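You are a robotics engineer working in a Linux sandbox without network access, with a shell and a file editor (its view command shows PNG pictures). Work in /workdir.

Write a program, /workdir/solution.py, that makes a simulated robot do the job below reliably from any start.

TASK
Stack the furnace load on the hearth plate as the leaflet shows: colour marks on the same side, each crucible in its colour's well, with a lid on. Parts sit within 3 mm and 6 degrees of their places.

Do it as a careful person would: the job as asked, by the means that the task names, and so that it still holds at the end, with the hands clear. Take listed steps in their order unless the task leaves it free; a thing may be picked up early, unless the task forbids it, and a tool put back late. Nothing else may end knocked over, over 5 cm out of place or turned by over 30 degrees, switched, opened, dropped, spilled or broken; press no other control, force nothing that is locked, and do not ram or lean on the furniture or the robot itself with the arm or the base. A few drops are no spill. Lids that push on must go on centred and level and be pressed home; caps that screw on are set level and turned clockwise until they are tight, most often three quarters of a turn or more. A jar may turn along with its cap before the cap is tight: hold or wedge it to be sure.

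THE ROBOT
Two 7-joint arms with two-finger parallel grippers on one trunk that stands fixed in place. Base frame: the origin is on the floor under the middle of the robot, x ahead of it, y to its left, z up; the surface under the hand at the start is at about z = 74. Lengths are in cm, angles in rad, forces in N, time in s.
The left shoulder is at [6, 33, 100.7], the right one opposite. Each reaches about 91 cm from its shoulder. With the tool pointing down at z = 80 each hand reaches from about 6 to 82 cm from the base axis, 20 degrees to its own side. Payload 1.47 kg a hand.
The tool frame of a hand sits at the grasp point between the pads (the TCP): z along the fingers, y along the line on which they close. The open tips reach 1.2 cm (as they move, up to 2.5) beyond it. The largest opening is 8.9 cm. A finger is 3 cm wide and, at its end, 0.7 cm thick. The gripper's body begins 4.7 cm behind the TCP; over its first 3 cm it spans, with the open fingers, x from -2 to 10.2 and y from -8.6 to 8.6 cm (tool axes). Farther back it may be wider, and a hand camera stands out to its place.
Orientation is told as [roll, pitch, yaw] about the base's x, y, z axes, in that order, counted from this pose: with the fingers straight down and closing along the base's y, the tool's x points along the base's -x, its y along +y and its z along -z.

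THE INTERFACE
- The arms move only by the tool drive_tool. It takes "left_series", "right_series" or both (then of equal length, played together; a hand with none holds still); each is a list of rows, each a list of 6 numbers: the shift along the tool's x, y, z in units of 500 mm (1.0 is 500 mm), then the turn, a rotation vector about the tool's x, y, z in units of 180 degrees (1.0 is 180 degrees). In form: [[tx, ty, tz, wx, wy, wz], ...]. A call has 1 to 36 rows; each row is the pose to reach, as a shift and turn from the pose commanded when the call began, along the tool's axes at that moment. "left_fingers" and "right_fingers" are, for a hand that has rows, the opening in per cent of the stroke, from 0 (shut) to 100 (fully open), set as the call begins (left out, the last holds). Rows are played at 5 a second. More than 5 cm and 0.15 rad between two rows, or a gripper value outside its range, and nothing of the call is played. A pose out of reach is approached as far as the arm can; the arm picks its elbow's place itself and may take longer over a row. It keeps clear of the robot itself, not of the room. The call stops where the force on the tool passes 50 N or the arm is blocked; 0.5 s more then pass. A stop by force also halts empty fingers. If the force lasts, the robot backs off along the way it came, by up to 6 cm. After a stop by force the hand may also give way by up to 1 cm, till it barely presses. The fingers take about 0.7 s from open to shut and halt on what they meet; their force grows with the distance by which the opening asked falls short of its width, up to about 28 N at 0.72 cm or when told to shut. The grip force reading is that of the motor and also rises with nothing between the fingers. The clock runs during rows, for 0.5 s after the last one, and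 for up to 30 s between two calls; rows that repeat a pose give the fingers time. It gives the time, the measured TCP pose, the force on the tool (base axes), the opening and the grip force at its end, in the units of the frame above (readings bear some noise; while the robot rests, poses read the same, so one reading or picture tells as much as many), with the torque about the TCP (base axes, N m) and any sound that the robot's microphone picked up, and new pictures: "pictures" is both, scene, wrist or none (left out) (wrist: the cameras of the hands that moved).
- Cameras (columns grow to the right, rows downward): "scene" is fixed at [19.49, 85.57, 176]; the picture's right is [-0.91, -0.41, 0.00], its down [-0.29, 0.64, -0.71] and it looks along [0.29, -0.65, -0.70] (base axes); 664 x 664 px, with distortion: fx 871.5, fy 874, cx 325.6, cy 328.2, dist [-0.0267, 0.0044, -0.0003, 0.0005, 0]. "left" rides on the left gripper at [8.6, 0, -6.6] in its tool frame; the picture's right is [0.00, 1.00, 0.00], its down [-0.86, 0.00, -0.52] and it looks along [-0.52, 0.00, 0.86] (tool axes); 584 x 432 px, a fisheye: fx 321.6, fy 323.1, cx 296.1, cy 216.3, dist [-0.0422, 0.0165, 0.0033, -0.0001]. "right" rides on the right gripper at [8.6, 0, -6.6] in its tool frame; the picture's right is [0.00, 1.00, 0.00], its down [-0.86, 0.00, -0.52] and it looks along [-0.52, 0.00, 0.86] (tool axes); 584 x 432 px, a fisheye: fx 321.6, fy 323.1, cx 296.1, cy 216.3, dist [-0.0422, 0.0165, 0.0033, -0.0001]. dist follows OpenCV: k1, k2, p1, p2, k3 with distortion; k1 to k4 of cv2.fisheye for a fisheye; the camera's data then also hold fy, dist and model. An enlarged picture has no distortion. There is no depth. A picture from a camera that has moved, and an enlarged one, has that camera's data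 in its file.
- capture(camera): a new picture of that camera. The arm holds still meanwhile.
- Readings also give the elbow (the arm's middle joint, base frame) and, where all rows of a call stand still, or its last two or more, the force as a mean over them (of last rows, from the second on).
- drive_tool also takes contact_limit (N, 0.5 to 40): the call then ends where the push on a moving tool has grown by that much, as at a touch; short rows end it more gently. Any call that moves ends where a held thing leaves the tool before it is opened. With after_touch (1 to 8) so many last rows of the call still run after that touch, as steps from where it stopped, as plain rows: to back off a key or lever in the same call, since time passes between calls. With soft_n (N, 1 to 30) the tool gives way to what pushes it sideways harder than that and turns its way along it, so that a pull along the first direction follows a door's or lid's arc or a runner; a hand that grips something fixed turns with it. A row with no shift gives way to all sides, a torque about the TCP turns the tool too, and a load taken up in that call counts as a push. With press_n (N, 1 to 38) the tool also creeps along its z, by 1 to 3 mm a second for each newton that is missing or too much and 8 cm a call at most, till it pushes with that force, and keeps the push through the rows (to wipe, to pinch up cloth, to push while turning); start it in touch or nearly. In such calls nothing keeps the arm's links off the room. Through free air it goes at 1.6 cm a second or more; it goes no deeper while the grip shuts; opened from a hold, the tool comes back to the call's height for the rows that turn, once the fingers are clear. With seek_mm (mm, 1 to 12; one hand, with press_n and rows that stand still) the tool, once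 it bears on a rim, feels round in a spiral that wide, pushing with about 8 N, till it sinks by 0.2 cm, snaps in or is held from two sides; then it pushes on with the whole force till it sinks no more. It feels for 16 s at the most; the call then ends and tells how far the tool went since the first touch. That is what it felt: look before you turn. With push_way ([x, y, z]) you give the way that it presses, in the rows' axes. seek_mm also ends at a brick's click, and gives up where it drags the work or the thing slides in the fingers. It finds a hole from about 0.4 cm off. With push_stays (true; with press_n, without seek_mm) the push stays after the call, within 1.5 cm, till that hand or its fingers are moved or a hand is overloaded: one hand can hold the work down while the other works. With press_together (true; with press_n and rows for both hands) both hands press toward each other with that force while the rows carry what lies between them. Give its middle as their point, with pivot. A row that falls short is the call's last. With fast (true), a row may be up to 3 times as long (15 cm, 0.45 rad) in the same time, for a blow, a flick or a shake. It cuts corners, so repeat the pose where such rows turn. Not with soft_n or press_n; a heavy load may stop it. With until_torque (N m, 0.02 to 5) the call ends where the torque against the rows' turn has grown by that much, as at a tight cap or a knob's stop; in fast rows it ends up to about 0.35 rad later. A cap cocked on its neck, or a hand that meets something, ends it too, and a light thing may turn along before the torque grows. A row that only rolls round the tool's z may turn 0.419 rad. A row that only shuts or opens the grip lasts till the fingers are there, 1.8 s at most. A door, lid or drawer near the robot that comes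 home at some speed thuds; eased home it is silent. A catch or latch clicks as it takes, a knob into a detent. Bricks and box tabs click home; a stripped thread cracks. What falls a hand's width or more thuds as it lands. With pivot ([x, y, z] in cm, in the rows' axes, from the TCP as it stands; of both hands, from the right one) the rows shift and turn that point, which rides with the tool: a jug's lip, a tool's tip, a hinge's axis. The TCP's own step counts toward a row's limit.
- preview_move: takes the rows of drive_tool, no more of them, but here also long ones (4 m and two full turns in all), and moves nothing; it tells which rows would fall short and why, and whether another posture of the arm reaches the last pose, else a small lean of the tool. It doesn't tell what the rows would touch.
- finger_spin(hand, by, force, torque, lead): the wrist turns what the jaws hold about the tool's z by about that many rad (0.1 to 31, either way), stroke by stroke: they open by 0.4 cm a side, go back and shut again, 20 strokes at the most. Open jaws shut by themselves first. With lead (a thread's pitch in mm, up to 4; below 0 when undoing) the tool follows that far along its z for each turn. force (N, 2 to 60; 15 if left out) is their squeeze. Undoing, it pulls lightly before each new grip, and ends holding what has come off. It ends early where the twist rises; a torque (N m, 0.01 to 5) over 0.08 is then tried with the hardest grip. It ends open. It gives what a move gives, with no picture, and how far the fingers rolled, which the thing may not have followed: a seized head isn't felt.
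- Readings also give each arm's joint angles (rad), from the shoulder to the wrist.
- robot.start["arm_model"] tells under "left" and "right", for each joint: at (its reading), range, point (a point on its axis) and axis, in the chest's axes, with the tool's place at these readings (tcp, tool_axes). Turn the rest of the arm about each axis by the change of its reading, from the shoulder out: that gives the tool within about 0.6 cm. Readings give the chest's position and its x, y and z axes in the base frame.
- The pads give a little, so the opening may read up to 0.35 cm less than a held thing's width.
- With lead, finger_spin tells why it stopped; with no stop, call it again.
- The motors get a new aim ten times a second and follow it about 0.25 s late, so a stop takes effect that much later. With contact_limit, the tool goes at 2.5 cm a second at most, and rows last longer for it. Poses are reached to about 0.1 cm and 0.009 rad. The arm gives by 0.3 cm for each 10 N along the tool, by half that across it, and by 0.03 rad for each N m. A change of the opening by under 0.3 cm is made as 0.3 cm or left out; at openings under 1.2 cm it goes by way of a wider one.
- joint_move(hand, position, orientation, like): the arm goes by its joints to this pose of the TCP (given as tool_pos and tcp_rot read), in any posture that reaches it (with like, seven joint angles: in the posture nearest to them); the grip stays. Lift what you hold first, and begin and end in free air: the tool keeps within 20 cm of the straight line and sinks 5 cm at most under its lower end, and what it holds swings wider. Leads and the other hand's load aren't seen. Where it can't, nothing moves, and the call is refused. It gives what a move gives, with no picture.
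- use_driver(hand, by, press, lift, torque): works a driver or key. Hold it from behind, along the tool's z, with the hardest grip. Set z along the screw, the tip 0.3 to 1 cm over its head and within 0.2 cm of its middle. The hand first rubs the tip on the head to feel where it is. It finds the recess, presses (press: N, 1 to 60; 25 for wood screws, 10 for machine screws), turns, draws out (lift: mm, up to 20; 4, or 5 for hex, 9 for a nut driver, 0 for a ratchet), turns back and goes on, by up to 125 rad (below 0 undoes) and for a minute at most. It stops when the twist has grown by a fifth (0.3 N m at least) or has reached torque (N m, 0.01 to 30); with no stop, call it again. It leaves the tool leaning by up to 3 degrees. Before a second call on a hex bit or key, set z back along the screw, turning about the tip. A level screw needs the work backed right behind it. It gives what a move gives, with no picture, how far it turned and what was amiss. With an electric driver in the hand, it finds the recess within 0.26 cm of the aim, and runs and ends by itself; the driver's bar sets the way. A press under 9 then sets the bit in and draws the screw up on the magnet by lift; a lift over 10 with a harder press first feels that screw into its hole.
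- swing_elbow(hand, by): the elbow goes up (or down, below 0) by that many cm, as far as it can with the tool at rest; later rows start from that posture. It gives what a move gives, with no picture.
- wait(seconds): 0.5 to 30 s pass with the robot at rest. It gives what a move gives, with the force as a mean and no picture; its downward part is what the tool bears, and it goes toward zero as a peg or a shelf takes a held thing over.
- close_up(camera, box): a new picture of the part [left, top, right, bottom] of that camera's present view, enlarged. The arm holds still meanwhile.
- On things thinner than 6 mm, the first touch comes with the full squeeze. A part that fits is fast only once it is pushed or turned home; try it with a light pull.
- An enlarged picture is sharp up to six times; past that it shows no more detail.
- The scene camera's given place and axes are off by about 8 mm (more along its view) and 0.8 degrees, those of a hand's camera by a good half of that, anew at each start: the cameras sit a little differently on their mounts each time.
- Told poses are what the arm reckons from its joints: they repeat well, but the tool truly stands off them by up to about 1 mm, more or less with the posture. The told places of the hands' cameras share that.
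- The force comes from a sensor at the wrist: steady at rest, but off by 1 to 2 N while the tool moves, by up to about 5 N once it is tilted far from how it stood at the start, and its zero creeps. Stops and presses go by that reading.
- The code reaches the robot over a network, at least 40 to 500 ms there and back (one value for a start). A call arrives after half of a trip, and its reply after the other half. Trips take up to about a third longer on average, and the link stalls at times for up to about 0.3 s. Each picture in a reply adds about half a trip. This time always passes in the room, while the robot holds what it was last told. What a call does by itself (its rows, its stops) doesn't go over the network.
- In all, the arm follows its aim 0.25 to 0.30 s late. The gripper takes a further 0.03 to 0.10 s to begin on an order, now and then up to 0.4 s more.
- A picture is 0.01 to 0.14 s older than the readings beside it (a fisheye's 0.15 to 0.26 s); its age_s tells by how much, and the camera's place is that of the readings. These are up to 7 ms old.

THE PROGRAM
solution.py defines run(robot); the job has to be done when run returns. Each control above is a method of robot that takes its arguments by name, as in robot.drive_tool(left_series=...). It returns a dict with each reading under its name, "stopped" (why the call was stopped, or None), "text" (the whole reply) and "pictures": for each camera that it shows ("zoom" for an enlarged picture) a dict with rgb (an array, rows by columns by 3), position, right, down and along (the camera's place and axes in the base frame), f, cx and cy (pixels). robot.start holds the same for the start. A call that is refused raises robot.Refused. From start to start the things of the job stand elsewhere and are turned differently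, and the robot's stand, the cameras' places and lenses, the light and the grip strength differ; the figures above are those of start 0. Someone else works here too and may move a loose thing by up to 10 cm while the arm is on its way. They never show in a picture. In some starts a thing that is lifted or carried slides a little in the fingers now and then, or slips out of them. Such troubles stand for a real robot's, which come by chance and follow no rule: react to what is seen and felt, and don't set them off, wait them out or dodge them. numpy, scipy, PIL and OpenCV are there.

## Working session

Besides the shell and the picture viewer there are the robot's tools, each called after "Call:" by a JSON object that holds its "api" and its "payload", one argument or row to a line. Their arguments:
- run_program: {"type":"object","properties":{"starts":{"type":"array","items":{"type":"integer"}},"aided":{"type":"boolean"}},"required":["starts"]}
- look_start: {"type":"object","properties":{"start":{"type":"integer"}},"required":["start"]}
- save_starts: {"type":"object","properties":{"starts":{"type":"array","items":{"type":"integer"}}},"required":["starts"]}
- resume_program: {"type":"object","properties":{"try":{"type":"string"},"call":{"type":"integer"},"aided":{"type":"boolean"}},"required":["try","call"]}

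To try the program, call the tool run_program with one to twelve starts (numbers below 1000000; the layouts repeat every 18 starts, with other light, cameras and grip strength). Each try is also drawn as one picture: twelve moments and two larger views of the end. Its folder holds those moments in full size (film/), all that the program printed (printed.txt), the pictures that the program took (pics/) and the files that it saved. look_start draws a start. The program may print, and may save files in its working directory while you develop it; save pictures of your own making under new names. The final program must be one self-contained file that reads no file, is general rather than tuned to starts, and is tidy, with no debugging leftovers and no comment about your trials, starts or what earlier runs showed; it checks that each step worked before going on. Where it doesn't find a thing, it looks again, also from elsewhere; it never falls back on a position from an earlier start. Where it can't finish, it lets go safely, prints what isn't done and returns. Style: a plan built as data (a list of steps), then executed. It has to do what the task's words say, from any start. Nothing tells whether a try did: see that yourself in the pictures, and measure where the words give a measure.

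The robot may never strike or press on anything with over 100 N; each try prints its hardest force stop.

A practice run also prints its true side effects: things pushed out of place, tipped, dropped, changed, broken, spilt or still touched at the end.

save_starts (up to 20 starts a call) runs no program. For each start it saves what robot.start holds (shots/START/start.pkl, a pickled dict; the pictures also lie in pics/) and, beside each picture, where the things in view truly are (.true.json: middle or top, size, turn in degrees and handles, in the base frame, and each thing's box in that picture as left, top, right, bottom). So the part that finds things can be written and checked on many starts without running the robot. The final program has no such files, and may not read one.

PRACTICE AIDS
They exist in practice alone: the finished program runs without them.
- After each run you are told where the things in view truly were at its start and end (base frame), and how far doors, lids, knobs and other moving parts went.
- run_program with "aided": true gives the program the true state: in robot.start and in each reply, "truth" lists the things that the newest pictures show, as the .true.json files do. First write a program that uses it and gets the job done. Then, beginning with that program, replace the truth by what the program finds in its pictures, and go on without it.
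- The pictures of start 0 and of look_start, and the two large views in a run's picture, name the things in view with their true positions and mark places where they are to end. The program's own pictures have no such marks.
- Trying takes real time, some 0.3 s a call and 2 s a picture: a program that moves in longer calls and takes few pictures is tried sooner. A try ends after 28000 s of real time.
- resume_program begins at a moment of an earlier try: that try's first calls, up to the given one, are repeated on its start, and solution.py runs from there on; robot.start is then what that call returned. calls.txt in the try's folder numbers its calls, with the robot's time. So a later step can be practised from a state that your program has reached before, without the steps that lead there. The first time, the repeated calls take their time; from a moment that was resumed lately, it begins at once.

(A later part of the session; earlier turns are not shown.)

View /workdir/v/sc0.png

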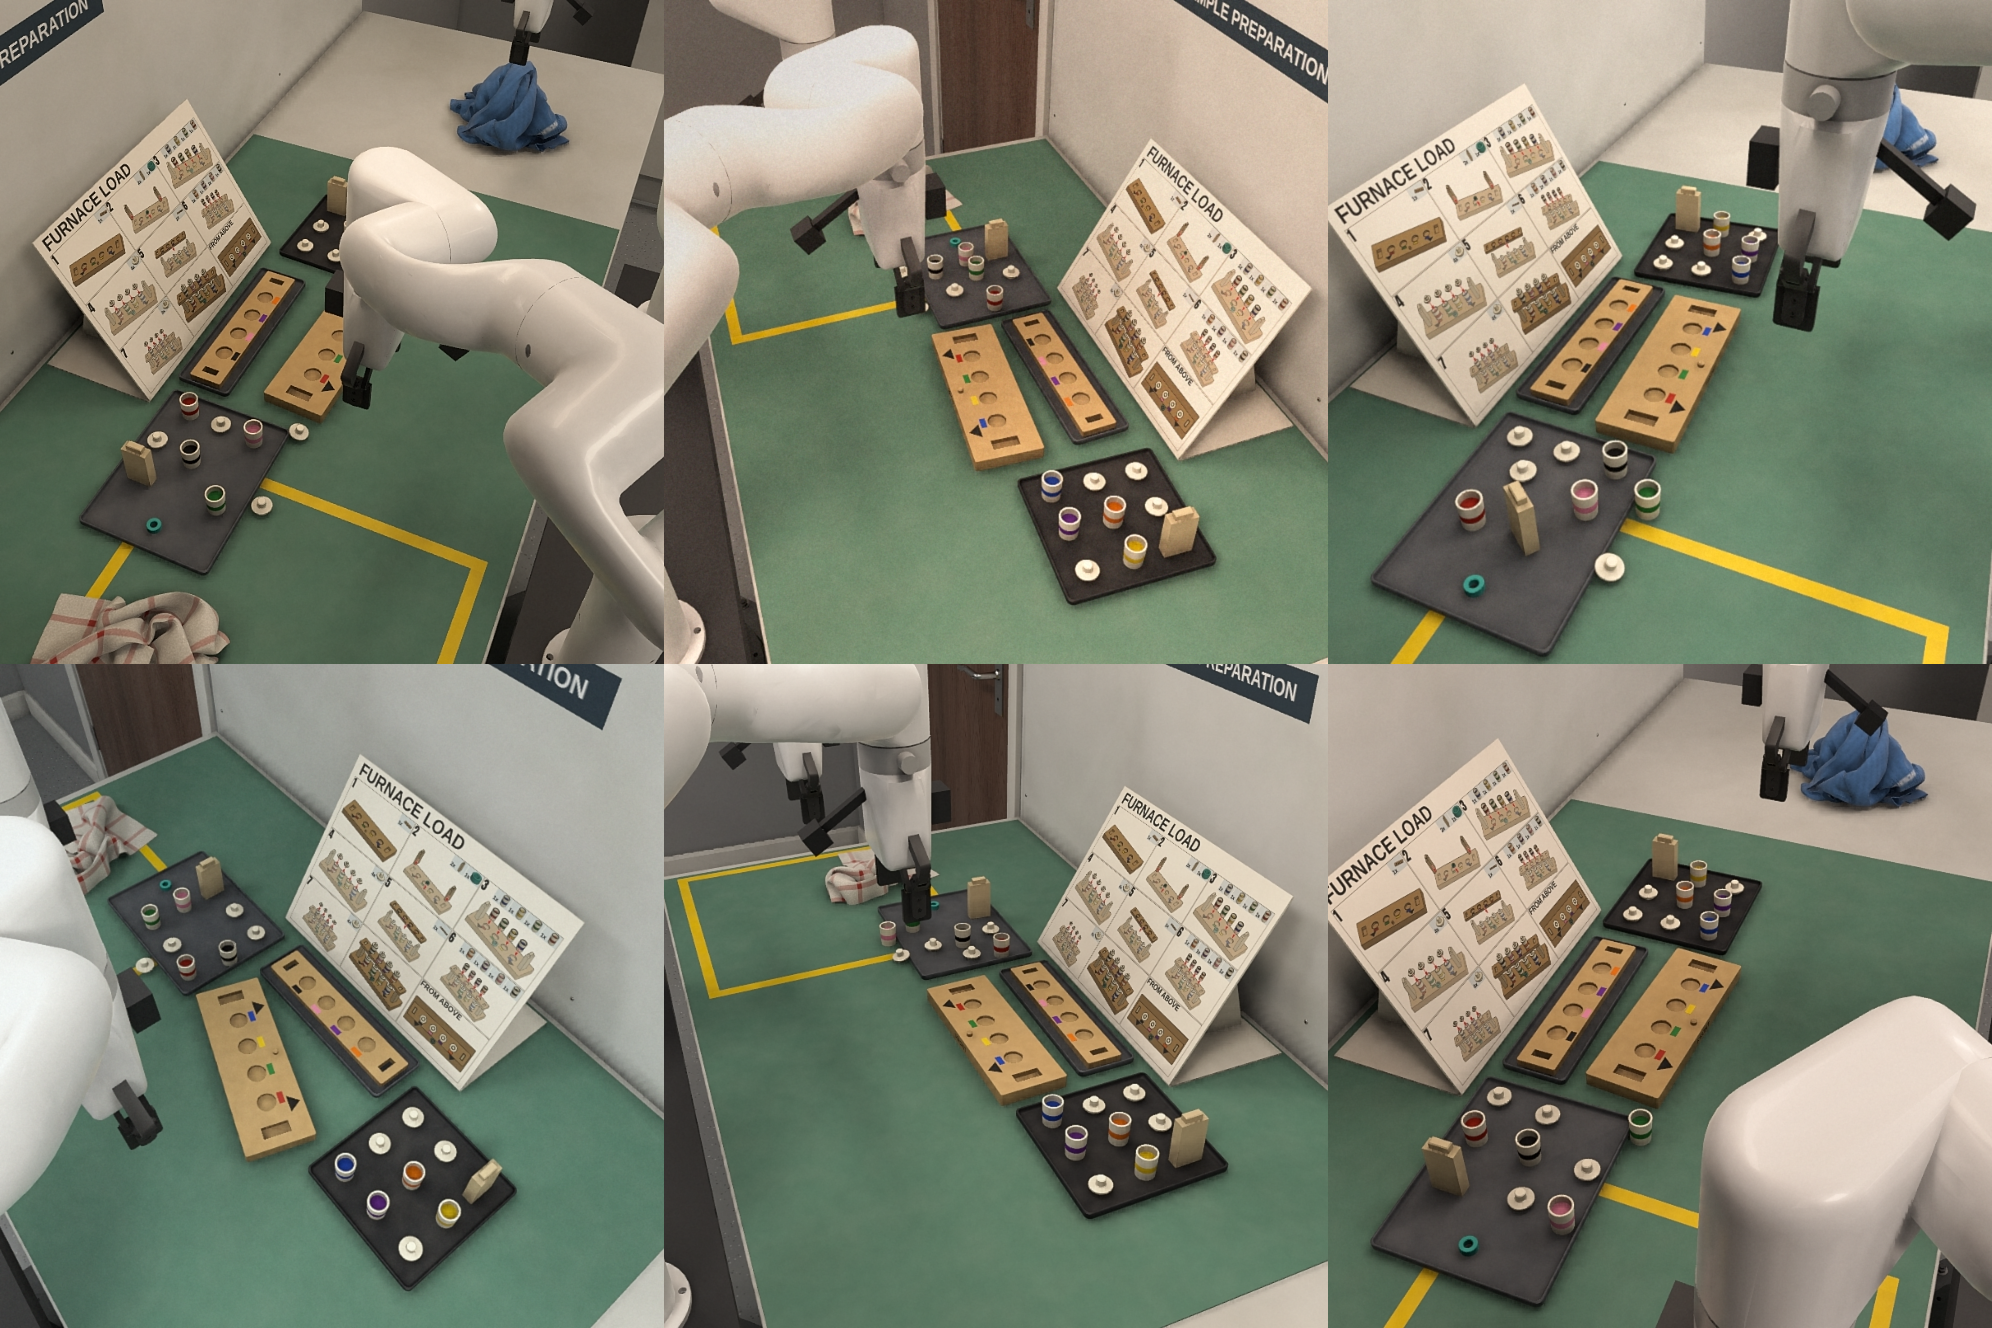

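View /workdir/v/sc1.png

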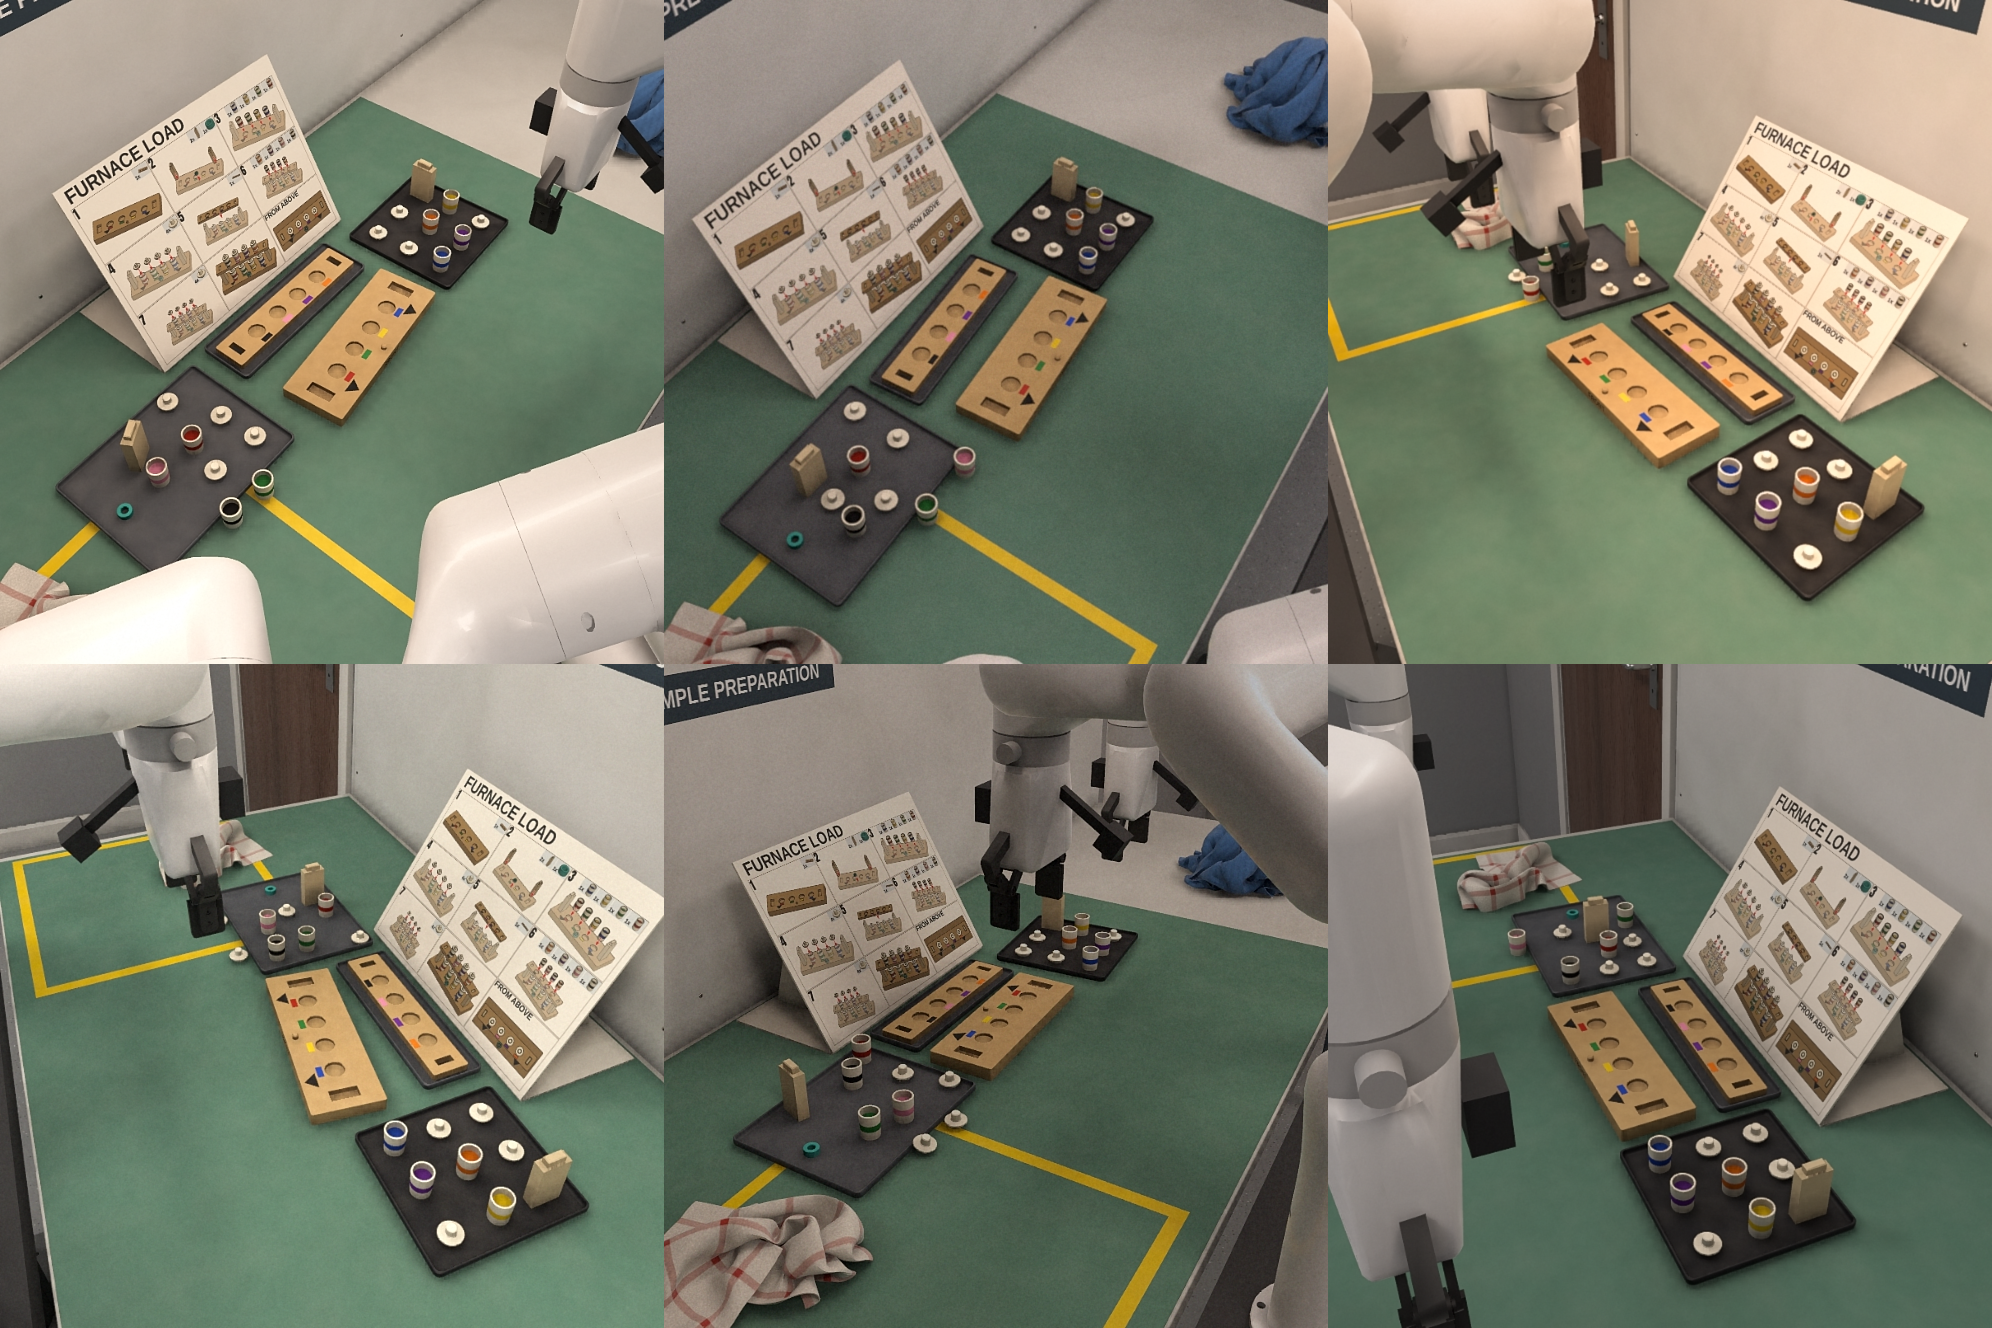

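View /workdir/v/sc2.png

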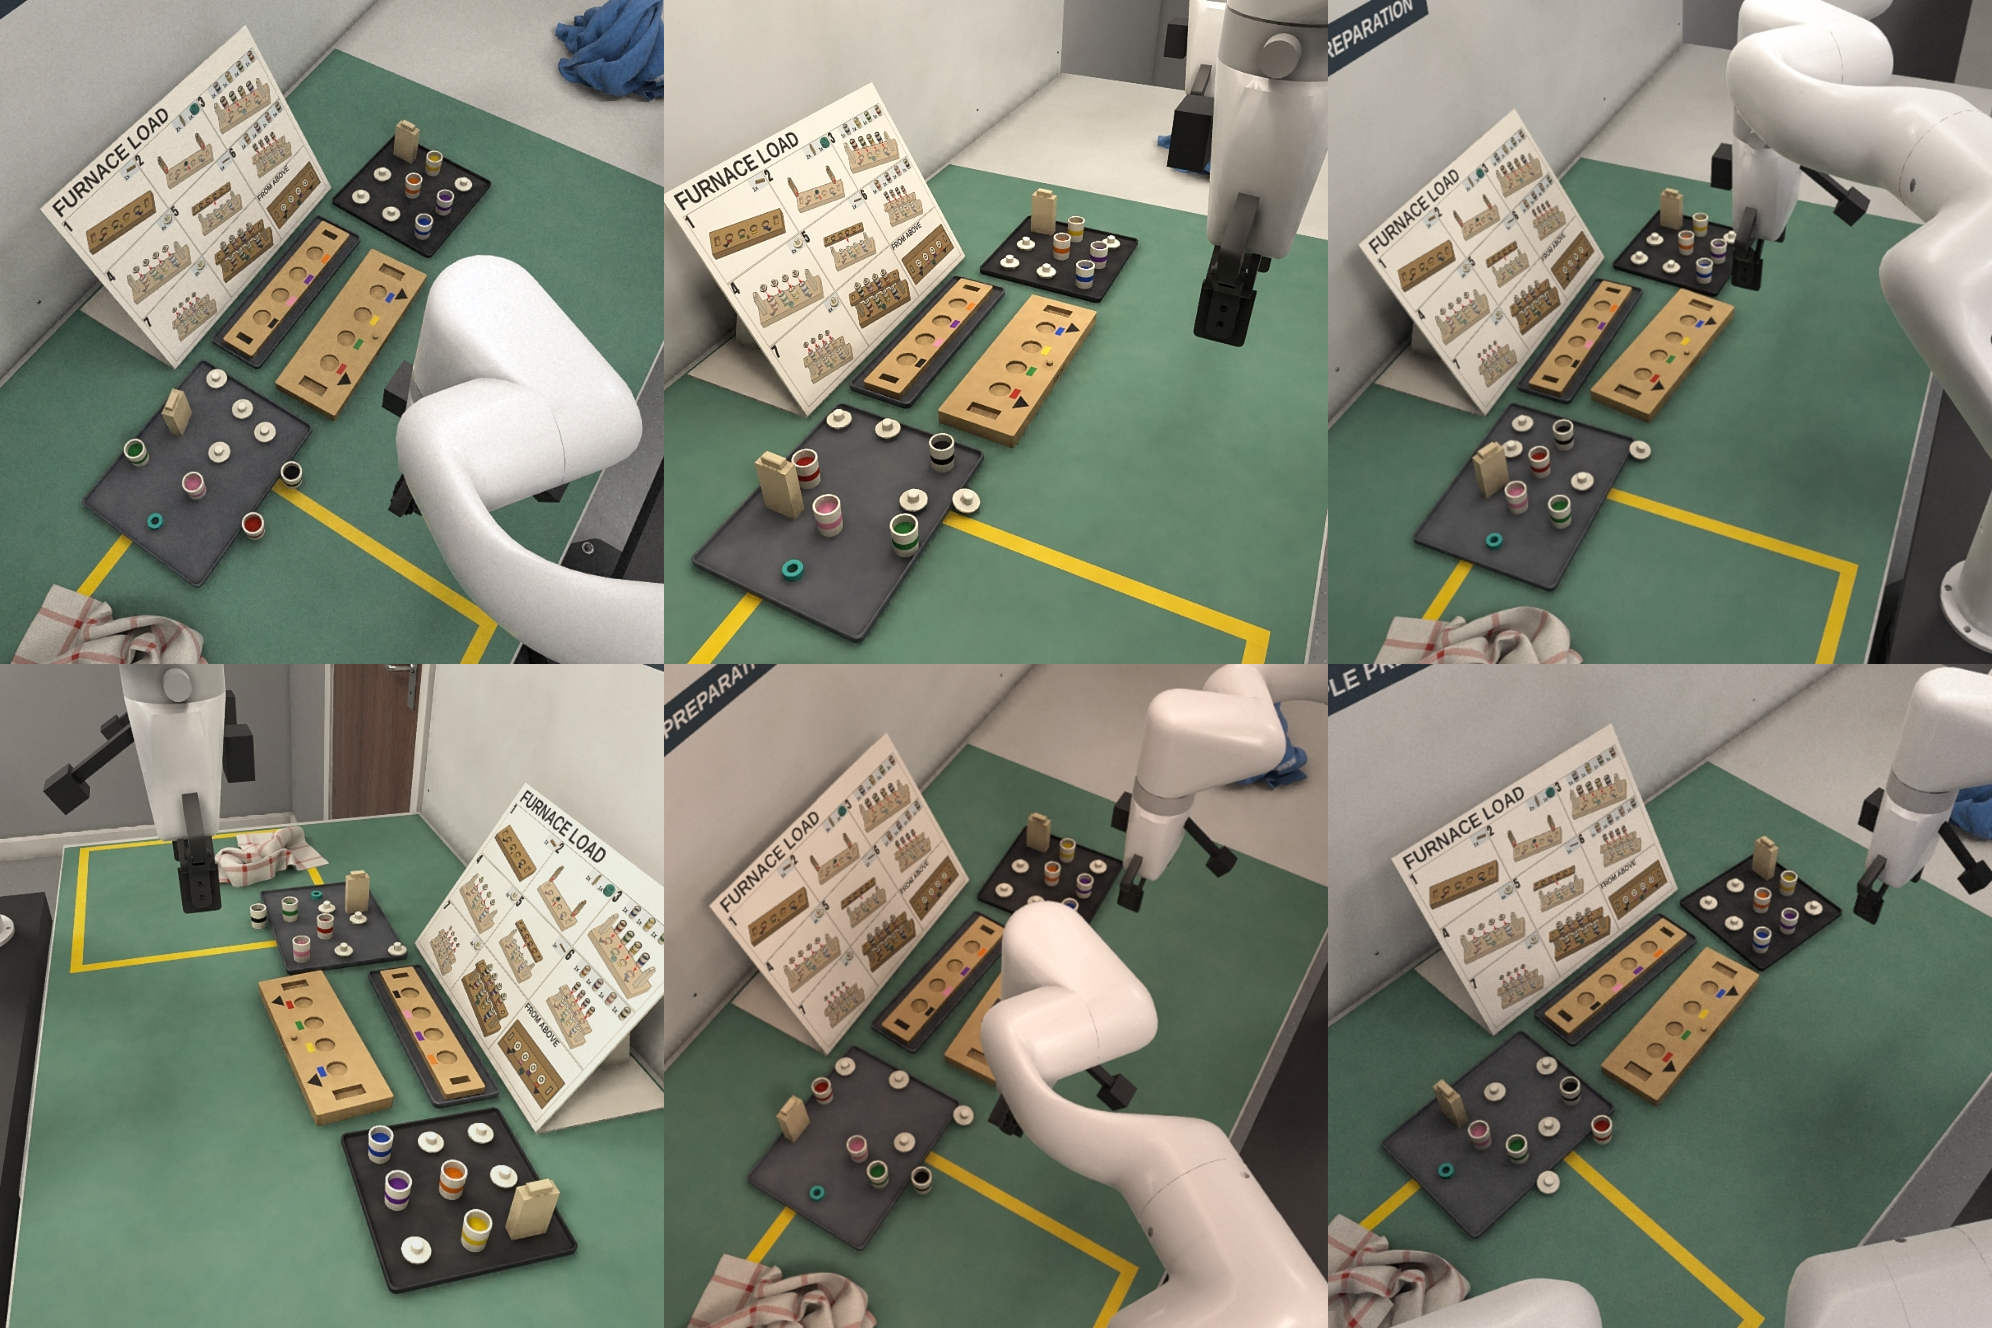

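```bash
cd /workdir; python3 -c "
import pickle,json,glob
for s in range(18):
    st=pickle.load(open(f'shots/{s}/start.pkl','rb'))
    T={}
    for f in glob.glob(f'shots/{s}/pics/*.true.json'):
        for t in json.load(open(f))['things']:
            T[(t['name'],tuple(t['centre']))]=t
    print('START',s,st['left_tool_pos'],st['right_tool_pos'],st['left_tcp_rot'],st['chest position'],st['chest axes'][0],st['pictures']['scene']['position'],st['pictures']['scene']['f'],st['pictures']['left']['f'],st['pictures']['left']['rgb'].shape,st['pictures']['left']['model'],st['pictures']['left']['position']-st['left_tool_pos'],st['pictures']['left']['along'], len(T))
    print('   ',' | '.join(f\"{k[0].replace(' powder crucible','').replace('crucible ','').replace('kiln ','')} {t['centre'][0]},{t['centre'][1]},{t['foot_top_z'][0]} y{t['yaw']:.0f}\"+(f\" T{t['tilt']}\" if t['tilt'] else '') for k,t in sorted(T.items())))
"
```

```text
START 0 [40.58, 22.21, 103.1] [45.02, -66.82, 100.93] [0.0, 0.0, 0.0] [0.0, 0.0, 100.7] [1.0, 0.0004, 0.0] [ 19.49  85.57 176.  ] 871.5 321.6 (432, 584, 3) fisheye [-8.7   0.05  6.6 ] [ 5.17e-01  2.00e-04 -8.56e-01] 16
    black 65.8,25.3,74.6 y25 | blue 58.5,-24.5,74.6 y-93 | lid 53.2,27.9,74.2 y105 | lid 53.8,14.2,74.0 y-89 T14 | lid 57.9,-37.3,74.6 y-93 | lid 65.0,17.9,74.6 y-90 | lid 72.1,24.3,74.6 y126 | firing ring 65.0,36.9,74.6 y-90 | green 58.8,30.7,74.6 y-90 | hearth plate 55.9,-3.4,74.2 y-93 | prop 69.9,-37.8,74.6 y-93 | prop 70.8,30.7,74.6 y-90 | shelf 71.3,-2.2,74.6 y-91 | pink 59.3,18.3,74.6 y156 | red 70.4,17.6,74.6 y-87 | yellow 64.1,-37.6,74.6 y-93
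START 1 [41.41, 20.65, 104.37] [42.3, -18.82, 107.94] [0.0, 0.0, -0.001] [-0.01, -0.01, 100.7] [1.0, 0.0004, 0.0] [ 24.77 -97.11 166.86] 871.5 321.6 (432, 584, 3) fisheye [-8.71  0.04  6.61] [ 5.184e-01 -8.000e-04 -8.552e-01] 16
    black 58.7,24.0,74.6 y110 | blue 58.4,-28.6,74.6 y-93 | lid 53.2,26.7,74.2 y-61 | lid 53.3,15.9,74.2 y174 | lid 57.7,-41.4,74.6 y-93 | lid 60.2,17.8,74.6 y-9 | lid 71.2,19.3,74.6 y-90 | firing ring 65.0,31.9,74.6 y-90 | green 65.3,21.1,74.6 y180 | hearth plate 56.5,-7.3,74.2 y-95 | prop 69.7,-42.0,74.6 y-93 | prop 70.8,25.7,74.6 y-90 | shelf 69.3,-6.9,74.6 y-89 | pink 65.0,25.7,74.6 y-90 | red 65.4,12.0,74.6 y-148 | yellow 63.9,-41.7,74.6 y-93
START 2 [40.35, 22.5, 104.57] [43.72, -15.2, 106.81] [0.0, 0.002, 0.002] [0.01, 0.01, 100.71] [1.0, 0.0004, 0.0] [ 31.58  74.4  138.31] 757.1 321.6 (432, 584, 3) fisheye [-8.68  0.02  6.63] [ 0.5138  0.0011 -0.8579] 16
    black 58.8,22.9,74.6 y-90 | blue 57.8,-19.6,74.6 y-85 | lid 53.8,34.9,74.0 y-108 T14 | lid 58.9,-32.4,74.6 y-85 | lid 65.0,22.9,74.6 y-90 | lid 68.1,27.4,74.6 y-88 | lid 71.2,22.9,74.6 y-90 | firing ring 65.0,41.9,74.6 y-90 | green 53.4,26.4,74.2 y123 | hearth plate 59.3,3.8,74.2 y-88 | prop 63.4,35.0,74.6 y-126 | prop 70.8,-31.3,74.6 y-85 | shelf 71.5,2.0,74.6 y-90 | pink 59.3,29.3,74.6 y149 | red 69.6,35.1,74.6 y-4 | yellow 65.1,-31.8,74.6 y-85
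START 3 [42.74, 17.71, 101.62] [36.62, -13.92, 108.84] [0.0, 0.002, 0.0] [0.0, 0.0, 100.69] [1.0, 0.0004, 0.0] [ 33.05 -46.52 162.28] 675.4 321.6 (432, 584, 3) fisheye [-8.69 -0.03  6.63] [ 0.5165  0.0026 -0.8563] 16
    black 64.7,16.3,74.6 y-114 | blue 56.7,-23.0,74.6 y-90 | lid 53.2,23.7,74.2 y23 | lid 56.7,-35.8,74.6 y-90 | lid 58.8,24.3,74.6 y-90 | lid 71.2,17.9,74.6 y-90 | lid 71.2,24.3,74.6 y-90 | firing ring 65.0,36.9,74.6 y-90 | green 58.8,30.7,74.6 y-90 | hearth plate 56.5,-2.0,74.2 y71 | prop 68.7,-35.8,74.6 y-90 | prop 70.8,30.7,74.6 y-90 | shelf 71.5,-3.0,74.6 y-90 | pink 65.0,30.7,74.6 y-90 | red 57.9,17.9,74.6 y-161 | yellow 62.9,-35.8,74.6 y-90
START 4 [40.87, 21.74, 104.52] [44.08, -14.24, 106.5] [0.0, 0.0, 0.0] [-0.01, -0.01, 100.7] [1.0, 0.0, 0.0] [ 18.41 -99.65 152.38] 871.5 321.6 (432, 584, 3) fisheye [-8.59  0.02  6.65] [ 0.5164  0.0011 -0.8563] 16
    black 65.1,22.3,74.6 y-8 | blue 59.3,-24.3,74.6 y-90 | lid 53.8,22.2,73.9 y-146 T14 | lid 59.4,-37.1,74.6 y-90 | lid 59.9,23.0,74.6 y-69 | lid 65.0,17.9,74.6 y-90 | lid 71.2,24.3,74.6 y-90 | firing ring 65.0,36.9,74.6 y-90 | green 58.8,30.7,74.6 y-90 | hearth plate 59.3,-4.4,74.2 y-89 | prop 71.4,-37.0,74.6 y-90 | prop 71.6,30.7,74.6 y-94 | shelf 71.5,-3.0,74.6 y-90 | pink 53.6,28.5,74.2 y-73 | red 69.9,16.6,74.6 y116 | yellow 65.6,-37.0,74.6 y-90
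START 5 [30.14, 64.93, 100.59] [48.56, -8.81, 105.76] [-0.002, 0.002, 0.0] [-0.01, -0.01, 100.7] [1.0, 0.0, 0.0] [ 26.38  88.04 153.83] 871.5 321.6 (432, 584, 3) fisheye [-8.62 -0.05  6.65] [ 0.5157 -0.0013 -0.8567] 16
    black 64.1,33.4,74.6 y-72 | blue 58.8,-14.1,74.6 y-90 | lid 57.1,32.9,74.6 y-172 | lid 58.8,-26.9,74.6 y-90 | lid 62.2,39.1,74.6 y149 | lid 64.9,27.3,74.6 y-89 | lid 71.7,26.8,74.6 y78 | firing ring 64.5,46.3,74.6 y-89 | green 53.6,25.6,74.2 y-122 | hearth plate 57.4,6.5,74.2 y-94 | prop 70.4,40.2,74.6 y-89 | prop 70.8,-26.9,74.6 y-90 | shelf 70.1,7.2,74.6 y-90 | pink 56.6,40.1,74.6 y-122 | red 71.2,33.2,74.6 y132 | yellow 65.0,-26.9,74.6 y-90
START 6 [32.47, 63.04, 102.16] [37.84, -10.08, 106.86] [0.0, 0.0, 0.0] [0.01, 0.02, 100.7] [1.0, 0.0, 0.0] [ 15.37  62.84 168.63] 795.3 321.6 (432, 584, 3) fisheye [-8.64 -0.06  6.6 ] [ 5.176e-01  5.000e-04 -8.557e-01] 16
    black 53.7,33.8,74.2 y126 | blue 57.6,-20.1,74.6 y-89 | lid 57.9,-32.9,74.6 y-89 | lid 59.4,23.1,74.6 y-164 | lid 60.0,30.3,74.6 y-73 | lid 65.4,23.5,74.6 y75 | lid 72.9,26.6,74.6 y-163 | firing ring 65.0,41.9,74.6 y-90 | green 53.2,28.3,74.2 y-158 | hearth plate 57.9,0.7,74.2 y-84 | prop 69.4,35.3,74.6 y-149 | prop 69.9,-32.7,74.6 y-89 | shelf 71.5,2.0,74.6 y-90 | pink 65.0,35.7,74.6 y-90 | red 65.0,29.3,74.6 y-90 | yellow 64.1,-32.8,74.6 y-89
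START 7 [34.82, 60.84, 101.01] [44.43, -67.47, 103.26] [0.0, 0.0, 0.0] [0.01, 0.0, 100.71] [1.0, 0.0, 0.0] [ 22.04  64.92 174.84] 871.5 321.6 (432, 584, 3) fisheye [-8.63 -0.03  6.62] [ 5.168e-01  1.000e-04 -8.561e-01] 16
    black 65.0,31.3,74.6 y-168 | blue 63.8,-24.1,74.6 y-90 | lid 63.8,-36.9,74.6 y-90 | lid 64.1,26.3,74.6 y91 | lid 68.6,18.1,74.6 y-171 | lid 69.8,30.0,74.6 y-101 | lid 76.2,17.9,74.6 y-90 | firing ring 70.0,36.9,74.6 y-90 | green 58.7,24.8,74.2 y103 | hearth plate 61.2,-4.6,74.2 y-86 | prop 73.6,29.6,74.6 y-2 | prop 75.8,-36.9,74.6 y-90 | shelf 75.1,-2.2,74.6 y-85 | pink 58.7,16.6,74.2 y-114 | red 70.0,24.3,74.6 y-90 | yellow 70.0,-36.9,74.6 y-90
START 8 [44.35, 13.05, 99.35] [42.45, -18.42, 103.04] [0.0, 0.002, 0.0] [0.01, 0.0, 100.71] [1.0, 0.0004, 0.0] [ 21.56 -74.38 137.62] 694.8 321.6 (432, 584, 3) fisheye [-8.64 -0.02  6.63] [ 5.158e-01  6.000e-04 -8.567e-01] 16
    black 59.0,18.6,74.6 y-23 | blue 57.9,-30.7,74.6 y-84 | lid 53.6,26.3,74.2 y65 | lid 59.2,-43.4,74.6 y-84 | lid 65.2,13.8,74.6 y-91 | lid 67.4,21.7,74.6 y-1 | lid 71.4,13.7,74.6 y-91 | firing ring 65.6,32.8,74.6 y-91 | green 59.3,26.7,74.6 y-91 | hearth plate 55.8,-9.4,74.2 y-84 | prop 71.2,-42.1,74.6 y-84 | prop 73.8,21.4,74.6 y163 | shelf 69.7,-8.7,74.6 y-86 | pink 65.4,26.6,74.6 y-91 | red 53.6,19.6,74.2 y73 | yellow 65.4,-42.7,74.6 y-84
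START 9 [44.1, 14.04, 105.74] [41.79, -19.72, 106.07] [0.0, 0.002, 0.002] [0.01, 0.0, 100.7] [1.0, 0.0004, 0.0] [ 31.45 -77.63 142.  ] 688.2 321.6 (432, 584, 3) fisheye [-8.67 -0.04  6.64] [ 0.5172  0.0011 -0.8559] 16
    black 59.5,7.4,74.6 y-89 | blue 58.8,-34.1,74.6 y-90 | lid 53.8,10.1,74.2 y93 | lid 53.8,21.0,74.2 y-117 | lid 58.8,-46.9,74.6 y-90 | lid 65.5,18.5,74.6 y9 | lid 73.8,6.0,74.6 y-33 | firing ring 65.4,26.5,74.6 y-89 | green 64.9,7.8,74.6 y-121 | hearth plate 58.1,-13.4,74.2 y-98 | prop 70.8,-46.9,74.6 y-90 | prop 71.3,20.4,74.6 y-89 | shelf 71.5,-13.0,74.6 y-90 | pink 60.8,15.0,74.6 y119 | red 71.8,15.8,74.6 y61 | yellow 65.0,-46.9,74.6 y-90
START 10 [43.86, 22.33, 106.64] [50.38, -20.94, 99.46] [0.0, 0.0, 0.002] [-0.0, -0.01, 100.7] [1.0, 0.0004, 0.0] [  2.87  98.48 141.23] 871.5 321.6 (432, 584, 3) fisheye [-8.68  0.01  6.6 ] [ 5.167e-01 -5.000e-04 -8.562e-01] 16
    black 69.7,22.9,74.6 y-44 | blue 57.1,-25.8,74.6 y-85 | lid 53.3,22.7,74.2 y100 | lid 53.8,28.9,73.9 y-134 T13 | lid 58.2,-38.6,74.6 y-85 | lid 58.5,16.1,74.6 y-126 T2 | lid 65.0,17.9,74.6 y-90 | firing ring 65.0,36.9,74.6 y-90 | green 61.0,30.4,74.6 y-20 | hearth plate 59.8,-1.8,74.2 y92 | prop 70.2,-37.5,74.6 y-85 | prop 72.0,31.7,74.6 y-109 | shelf 71.5,-3.0,74.6 y-90 | pink 59.4,25.5,74.6 y-23 | red 72.5,17.3,74.6 y-77 | yellow 64.4,-38.0,74.6 y-85
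START 11 [42.8, 17.57, 100.67] [34.09, -61.55, 108.87] [0.0, 0.0, 0.0] [0.0, -0.01, 100.7] [1.0, 0.0004, 0.0] [ 34.65 -94.3  146.72] 871.5 321.6 (432, 584, 3) fisheye [-8.67  0.03  6.62] [ 5.166e-01  6.000e-04 -8.563e-01] 16
    black 63.8,12.9,74.6 y-90 | blue 61.7,-28.1,74.6 y-89 | lid 61.9,-40.9,74.6 y-89 | lid 66.5,26.2,74.6 y-94 | lid 70.0,12.9,74.6 y-90 | lid 76.2,12.9,74.6 y-90 | lid 76.2,19.3,74.6 y-90 | firing ring 70.0,31.9,74.6 y-90 | green 77.4,25.9,74.6 y-165 | hearth plate 63.5,-8.3,74.2 y-88 | prop 71.4,23.1,74.6 y-96 | prop 73.9,-40.7,74.6 y-89 | shelf 76.5,-8.0,74.6 y-90 | pink 58.5,24.6,74.2 y-50 | red 71.7,18.0,74.6 y-161 | yellow 68.1,-40.8,74.6 y-89
START 12 [41.51, 20.41, 102.29] [44.67, -67.21, 102.13] [0.0, 0.0, 0.0] [0.01, -0.01, 100.72] [1.0, 0.0004, 0.0] [ 36.14  47.41 167.19] 709.5 321.6 (432, 584, 3) fisheye [-8.59 -0.01  6.62] [ 5.171e-01 -2.000e-04 -8.559e-01] 16
    black 58.4,22.3,74.2 y-129 | blue 64.3,-23.7,74.6 y-94 | lid 63.5,-36.4,74.6 y-94 | lid 65.3,19.0,74.6 y80 | lid 68.8,24.8,74.6 y55 | lid 70.0,17.9,74.6 y-90 | lid 76.0,16.1,74.6 y-94 T2 | firing ring 70.0,36.9,74.6 y-90 | green 77.6,31.3,74.6 y-116 | hearth plate 63.8,-1.8,74.2 y-88 | prop 75.5,-37.2,74.6 y-94 | prop 76.1,24.1,74.6 y-163 | shelf 76.5,-3.0,74.6 y-90 | pink 68.2,30.6,74.6 y-107 | red 58.6,30.6,74.2 y157 | yellow 69.7,-36.9,74.6 y-94
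START 13 [36.66, 13.7, 109.18] [47.54, -29.11, 103.4] [0.0, 0.0, 0.0] [-0.01, -0.01, 100.69] [1.0, 0.0004, 0.0] [ 32.54  60.52 136.96] 757.3 321.6 (432, 584, 3) fisheye [-8.61  0.02  6.61] [ 5.168e-01 -2.000e-04 -8.561e-01] 16
    black 63.8,7.9,74.6 y-90 | blue 62.2,-34.2,74.6 y-90 | lid 58.8,11.9,73.9 y143 T14 | lid 62.2,-47.0,74.6 y-90 | lid 63.8,14.3,74.6 y-90 | lid 72.0,6.2,74.6 y34 T2 | lid 78.1,7.3,74.6 y174 | firing ring 70.0,26.9,74.6 y-90 | green 61.7,19.5,74.6 y-162 | hearth plate 62.6,-12.2,74.2 y-91 | prop 74.2,-47.0,74.6 y-90 | prop 75.8,20.7,74.6 y-90 | shelf 76.5,-13.0,74.6 y-90 | pink 70.0,20.7,74.6 y-90 | red 75.9,16.4,74.6 y-156 | yellow 68.4,-47.0,74.6 y-90
START 14 [40.37, 22.69, 109.05] [45.81, -6.77, 103.71] [0.0, -0.002, 0.002] [-0.02, -0.0, 100.69] [1.0, 0.0004, 0.0] [ 21.52 101.83 165.16] 871.5 321.6 (432, 584, 3) fisheye [-8.6  -0.06  6.61] [ 0.5195  0.001  -0.8545] 16
    black 64.2,28.7,74.6 y-70 | blue 58.7,-14.3,74.6 y-94 | lid 53.8,26.3,73.9 y146 T14 | lid 57.9,-27.0,74.6 y-94 | lid 58.8,34.3,74.6 y-90 | lid 70.3,32.7,74.6 y-53 | lid 71.2,27.9,74.6 y-90 | firing ring 65.0,46.9,74.6 y-90 | green 58.8,40.7,74.6 y-90 | hearth plate 57.8,5.9,74.2 y-98 | prop 69.5,39.0,74.6 y157 | prop 69.9,-27.8,74.6 y-94 | shelf 71.5,7.0,74.6 y-90 | pink 65.0,40.7,74.6 y-90 | red 65.0,34.3,74.6 y-90 | yellow 64.1,-27.4,74.6 y-94
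START 15 [44.51, 12.83, 103.63] [41.59, -20.3, 108.84] [0.0, 0.0, 0.001] [-0.01, 0.0, 100.7] [1.0, 0.0004, 0.0] [ 38.73 -76.69 137.8 ] 685.3 321.6 (432, 584, 3) fisheye [-8.69 -0.07  6.61] [ 0.5177  0.0016 -0.8555] 16
    black 53.3,25.2,74.2 y28 | blue 58.2,-27.8,74.6 y-91 | lid 58.0,-40.6,74.6 y-91 | lid 65.0,12.7,74.6 y-90 | lid 65.7,26.4,74.6 y-10 | lid 70.1,21.6,74.6 y-166 | lid 73.5,10.8,74.6 y134 T4 | firing ring 65.1,31.7,74.6 y-90 | green 58.9,25.6,74.6 y-90 | hearth plate 56.2,-7.2,74.2 y-85 | prop 70.0,-40.8,74.6 y-91 | prop 70.9,25.5,74.6 y-90 | shelf 71.5,-8.0,74.6 y-90 | pink 58.1,13.0,74.6 y54 | red 63.5,18.7,74.6 y20 | yellow 64.2,-40.7,74.6 y-91
START 16 [40.36, 22.77, 105.72] [43.71, -15.3, 102.37] [-0.001, 0.0, 0.002] [0.0, 0.0, 100.69] [1.0, 0.0004, 0.0] [ 20.71  64.87 190.37] 871.5 321.6 (432, 584, 3) fisheye [-8.7  -0.03  6.59] [ 5.175e-01  3.000e-04 -8.557e-01] 16
    black 53.2,28.2,74.2 y-179 | blue 58.2,-25.3,74.6 y-87 | lid 53.8,16.2,74.0 y-67 T13 | lid 58.8,24.3,74.6 y-90 | lid 58.9,-38.1,74.6 y-87 | lid 65.2,16.2,74.6 y71 T2 | lid 73.5,18.5,74.6 y129 T2 | firing ring 65.0,36.9,74.6 y-90 | green 58.8,30.7,74.6 y-90 | hearth plate 56.7,-4.6,74.2 y-89 | prop 70.9,-37.4,74.6 y-87 | prop 73.5,30.4,74.6 y0 | shelf 69.3,-3.6,74.6 y-94 | pink 63.5,29.0,74.6 y1 | red 73.3,24.1,74.6 y128 | yellow 65.1,-37.7,74.6 y-87
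START 17 [31.87, 63.59, 109.09] [44.3, -13.37, 104.41] [0.0, 0.0, 0.0] [-0.01, -0.0, 100.67] [1.0, 0.0, 0.0] [ 18.73  60.06 174.56] 824.8 321.6 (432, 584, 3) fisheye [-8.62  0.04  6.63] [ 5.161e-01 -3.000e-04 -8.565e-01] 16
    black 66.0,22.6,74.6 y-23 | blue 63.7,-18.1,74.6 y-97 | lid 58.8,33.8,74.0 y12 T14 | lid 62.2,-30.8,74.6 y-97 | lid 64.7,28.1,74.6 y-112 | lid 72.2,21.5,74.6 y96 | lid 74.4,29.5,74.6 y-77 | firing ring 70.0,41.9,74.6 y-90 | green 64.7,33.7,74.6 y-37 | hearth plate 62.8,2.1,74.2 y-83 | prop 74.1,-32.3,74.6 y-97 | prop 75.8,35.7,74.6 y-90 | shelf 76.5,2.0,74.6 y-90 | pink 70.0,35.7,74.6 y-90 | red 58.6,23.8,74.2 y101 | yellow 68.3,-31.6,74.6 y-97
```

Call:
{"api": "look_start", "payload": {
  "start": 3
}}

```text
time: 0.0
left_tool_pos: [42.74, 17.71, 101.62]
left_tcp_rot: [0.0, 0.002, 0.0]
left_contact_force: [0.0, 0.0, 0.0]
left_wrist_torque: [0.0, 0.0, 0.0]
left_gripper_width: 8.89
left_gripper_force: 0.1
left_joint angles: [1.278, -0.386, -0.763, 2.166, -0.276, 1.272, -2.505]
left_elbow: [7.28, 41.22, 129.31]
right_tool_pos: [36.62, -13.92, 108.84]
right_tcp_rot: [0.0, -0.002, 0.002]
right_contact_force: [0.0, 0.0, 0.0]
right_wrist_torque: [0.0, 0.0, 0.0]
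right_gripper_width: 8.89
right_gripper_force: 0.1
right_joint angles: [0.993, -0.428, -0.34, 2.08, -0.141, 1.466, -2.447]
right_elbow: [3.32, -40.41, 129.41]
chest position: [0.0, 0.0, 100.69]
chest axes: [[1.0, 0.0004, 0.0], [-0.0004, 1.0, 0.0], [0.0, 0.0, 1.0]]
pictures: runs/002_start3/pics/000_scene.png, runs/002_start3/pics/000_right.png, runs/002_start3/pics/000_left.png
```

View /workdir/runs/002_start3/pics/000_scene.png

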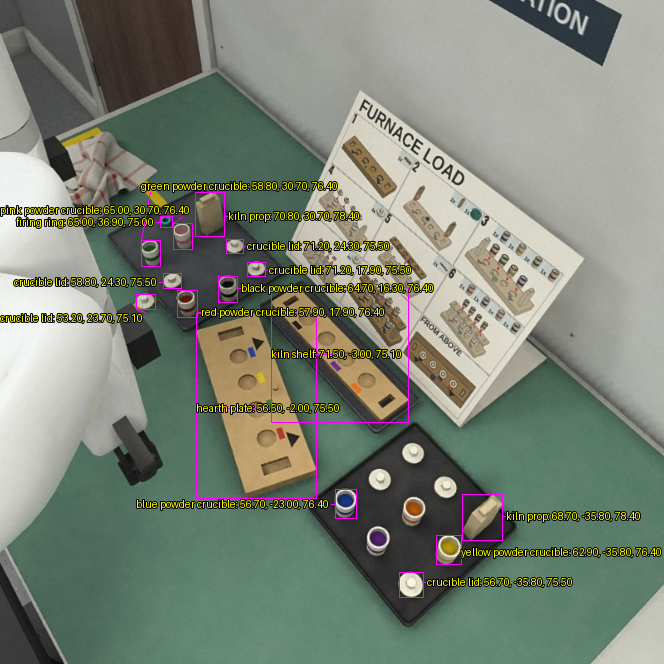

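```bash
cd /workdir; cat > solution.py <<'EOF'
import numpy as np, pickle
def run(robot):
    s=robot.start
    r=robot.close_up(camera="scene", box=[0,80,330,410])
    print(r['text'])
    print({k:v for k,v in r['pictures']['zoom'].items() if k!='rgb'}, r['pictures']['zoom']['rgb'].shape)
    for b in ([0,150,150,300],[100,80,250,230],[50,250,200,400],[150,170,300,320],[80,170,230,320],[180,270,420,450],[270,290,380,400]):
        r=robot.close_up(camera="scene", box=b)
    print(r.keys())
    print(s.get('truth'))
    print([m for m in dir(robot) if not m.startswith('_')])
EOF
```

```text
(no output)
```

Call:
{"api": "run_program", "payload": {
  "starts": [2],
  "aided": true
}}

```text
start 2: the program ran to its end; ended at 5 s after 8 calls; force stops 0; side effects: none; picture: runs/003_start2/film.png
truly, at the start (base frame, cm): hearth plate middle [59.3, 3.8, 75.5], turned -88.0 degrees; kiln shelf middle [71.5, 2.0, 75.1], turned -90.0 degrees; kiln prop middle [63.4, 35.0, 78.4], turned -126.0 degrees; kiln prop middle [70.8, -31.3, 78.4], turned -85.0 degrees; firing ring middle [65.0, 41.9, 75.0], turned -90.0 degrees; red powder crucible middle [69.6, 35.1, 76.4], turned -4.0 degrees; crucible lid middle [53.8, 34.9, 75.3], turned -108.0 degrees; green powder crucible middle [53.4, 26.4, 76.0], turned 123.0 degrees; crucible lid middle [65.0, 22.9, 75.5], turned -90.0 degrees; yellow powder crucible middle [65.1, -31.8, 76.4], turned -85.0 degrees; crucible lid middle [68.1, 27.4, 75.5], turned -88.0 degrees; blue powder crucible middle [57.8, -19.6, 76.4], turned -85.0 degrees; crucible lid middle [71.2, 22.9, 75.5], turned -90.0 degrees; black powder crucible middle [58.8, 22.9, 76.4], turned -90.0 degrees; crucible lid middle [58.9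, -32.4, 75.5], turned -85.0 degrees; pink powder crucible middle [59.3, 29.3, 76.4], turned 149.0 degrees
truly, at the end (base frame, cm): hearth plate middle [59.3, 3.8, 75.5], turned -88.0 degrees; kiln shelf middle [71.5, 2.0, 75.1], turned -90.0 degrees; kiln prop middle [63.4, 35.0, 78.4], turned -126.0 degrees; kiln prop middle [70.8, -31.3, 78.4], turned -85.0 degrees; firing ring middle [65.0, 41.9, 75.0], turned -90.0 degrees; red powder crucible middle [69.6, 35.1, 76.4], turned -4.0 degrees; crucible lid middle [53.8, 34.9, 75.3], turned -108.0 degrees; green powder crucible middle [53.4, 26.4, 76.0], turned 123.0 degrees; crucible lid middle [65.0, 22.9, 75.5], turned -90.0 degrees; yellow powder crucible middle [65.1, -31.8, 76.4], turned -85.0 degrees; crucible lid middle [68.1, 27.4, 75.5], turned -88.0 degrees; blue powder crucible middle [57.8, -19.6, 76.4], turned -85.0 degrees; crucible lid middle [71.2, 22.9, 75.5], turned -90.0 degrees; black powder crucible middle [58.8, 22.9, 76.4], turned -90.0 degrees; crucible lid middle [58.9, -32.4, 75.5], turned -85.0 degrees; pink powder crucible middle [59.3, 29.3, 76.4], turned 149.0 degrees
9212, -0.3891,  0.    ]), 'down': array([-0.2383,  0.5643, -0.7904]), 'along': array([ 0.3075, -0.7281, -0.6126]), 'f': 1511.6, 'cx': 655.2, 'cy': 498.9, 'age_s': 0.078} (664, 664, 3)
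dict_keys(['stopped', 'text', '6.03 times; it has an f, cx and cy of its own', 'truth', 'pictures'])
[{'name': 'hearth plate', 'centre': [59.3, 3.8, 75.5], 'size': [28.0, 10.0, 2.6], 'yaw': -88.0, 'tilt': 0, 'foot_top_z': [74.2, 76.8]}, {'name': 'kiln shelf', 'centre': [71.5, 2.0, 75.1], 'size': [27.0, 5.4, 1.1], 'yaw': -90.0, 'tilt': 0, 'foot_top_z': [74.6, 75.7]}, {'name': 'kiln prop', 'centre': [63.4, 35.0, 78.4], 'size': [1.6, 3.8, 7.7], 'yaw': -126.0, 'tilt': 0, 'foot_top_z': [74.6, 82.3]}, {'name': 'kiln prop', 'centre': [70.8, -31.3, 78.4], 'size': [1.6, 3.8, 7.7], 'yaw': -85.0, 'tilt': 0, 'foot_top_z': [74.6, 82.3]}, {'name': 'firing ring', 'centre': [65.0, 41.9, 75.0], 'size': [2.0, 1.9, 0.9], 'yaw': -90.0, 'tilt': 0, 'foot_top_z': [74.6, 75.5]}, {'name': 'red powder crucible', 'centre': [69.6, 35.1, 76.4], 'size': [2.8, 2.8, 3.6], 'yaw': -4.0, 'tilt': 0, 'foot_top_z': [74.6, 78.2]}, {'name': 'crucible lid', 'centre': [53.8, 34.9, 75.3], 'size': [3.0, 3.0, 1.9], 'yaw': -108.0, 'tilt': 14, 'foot_top_z': [74.0, 76.7]}, {'name': 'green powder crucible', 'centre': [53.4, 26.4, 76.0], 'size': [2.8, 2.8, 3.6], 'yaw': 123.0, 'tilt': 0, 'foot_top_z': [74.2, 77.8]}, {'name': 'crucible lid', 'centre': [65.0, 22.9, 75.5], 'size': [3.0, 3.0, 1.9], 'yaw': -90.0, 'tilt': 0, 'foot_top_z': [74.6, 76.5]}, {'name': 'yellow powder crucible', 'centre': [65.1, -31.8, 76.4], 'size': [2.8, 2.8, 3.6], 'yaw': -85.0, 'tilt': 0, 'foot_top_z': [74.6, 78.2]}, {'name': 'crucible lid', 'centre': [68.1, 27.4, 75.5], 'size': [3.0, 3.0, 1.9], 'yaw': -88.0, 'tilt': 0, 'foot_top_z': [74.6, 76.5]}, {'name': 'blue powder crucible', 'centre': [57.8, -19.6, 76.4], 'size': [2.8, 2.8, 3.6], 'yaw': -85.0, 'tilt': 0, 'foot_top_z': [74.6, 78.2]}, {'name': 'crucible lid', 'centre': [71.2, 22.9, 75.5], 'size':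 [3.0, 3.0, 1.9], 'yaw': -90.0, 'tilt': 0, 'foot_top_z': [74.6, 76.5]}, {'name': 'black powder crucible', 'centre': [58.8, 22.9, 76.4], 'size': [2.8, 2.8, 3.6], 'yaw': -90.0, 'tilt': 0, 'foot_top_z': [74.6, 78.2]}, {'name': 'crucible lid', 'centre': [58.9, -32.4, 75.5], 'size': [3.0, 3.0, 1.9], 'yaw': -85.0, 'tilt': 0, 'foot_top_z': [74.6, 76.5]}, {'name': 'pink powder crucible', 'centre': [59.3, 29.3, 76.4], 'size': [2.8, 2.8, 3.6], 'yaw': 149.0, 'tilt': 0, 'foot_top_z': [74.6, 78.2]}]
['Refused', 'start']
```

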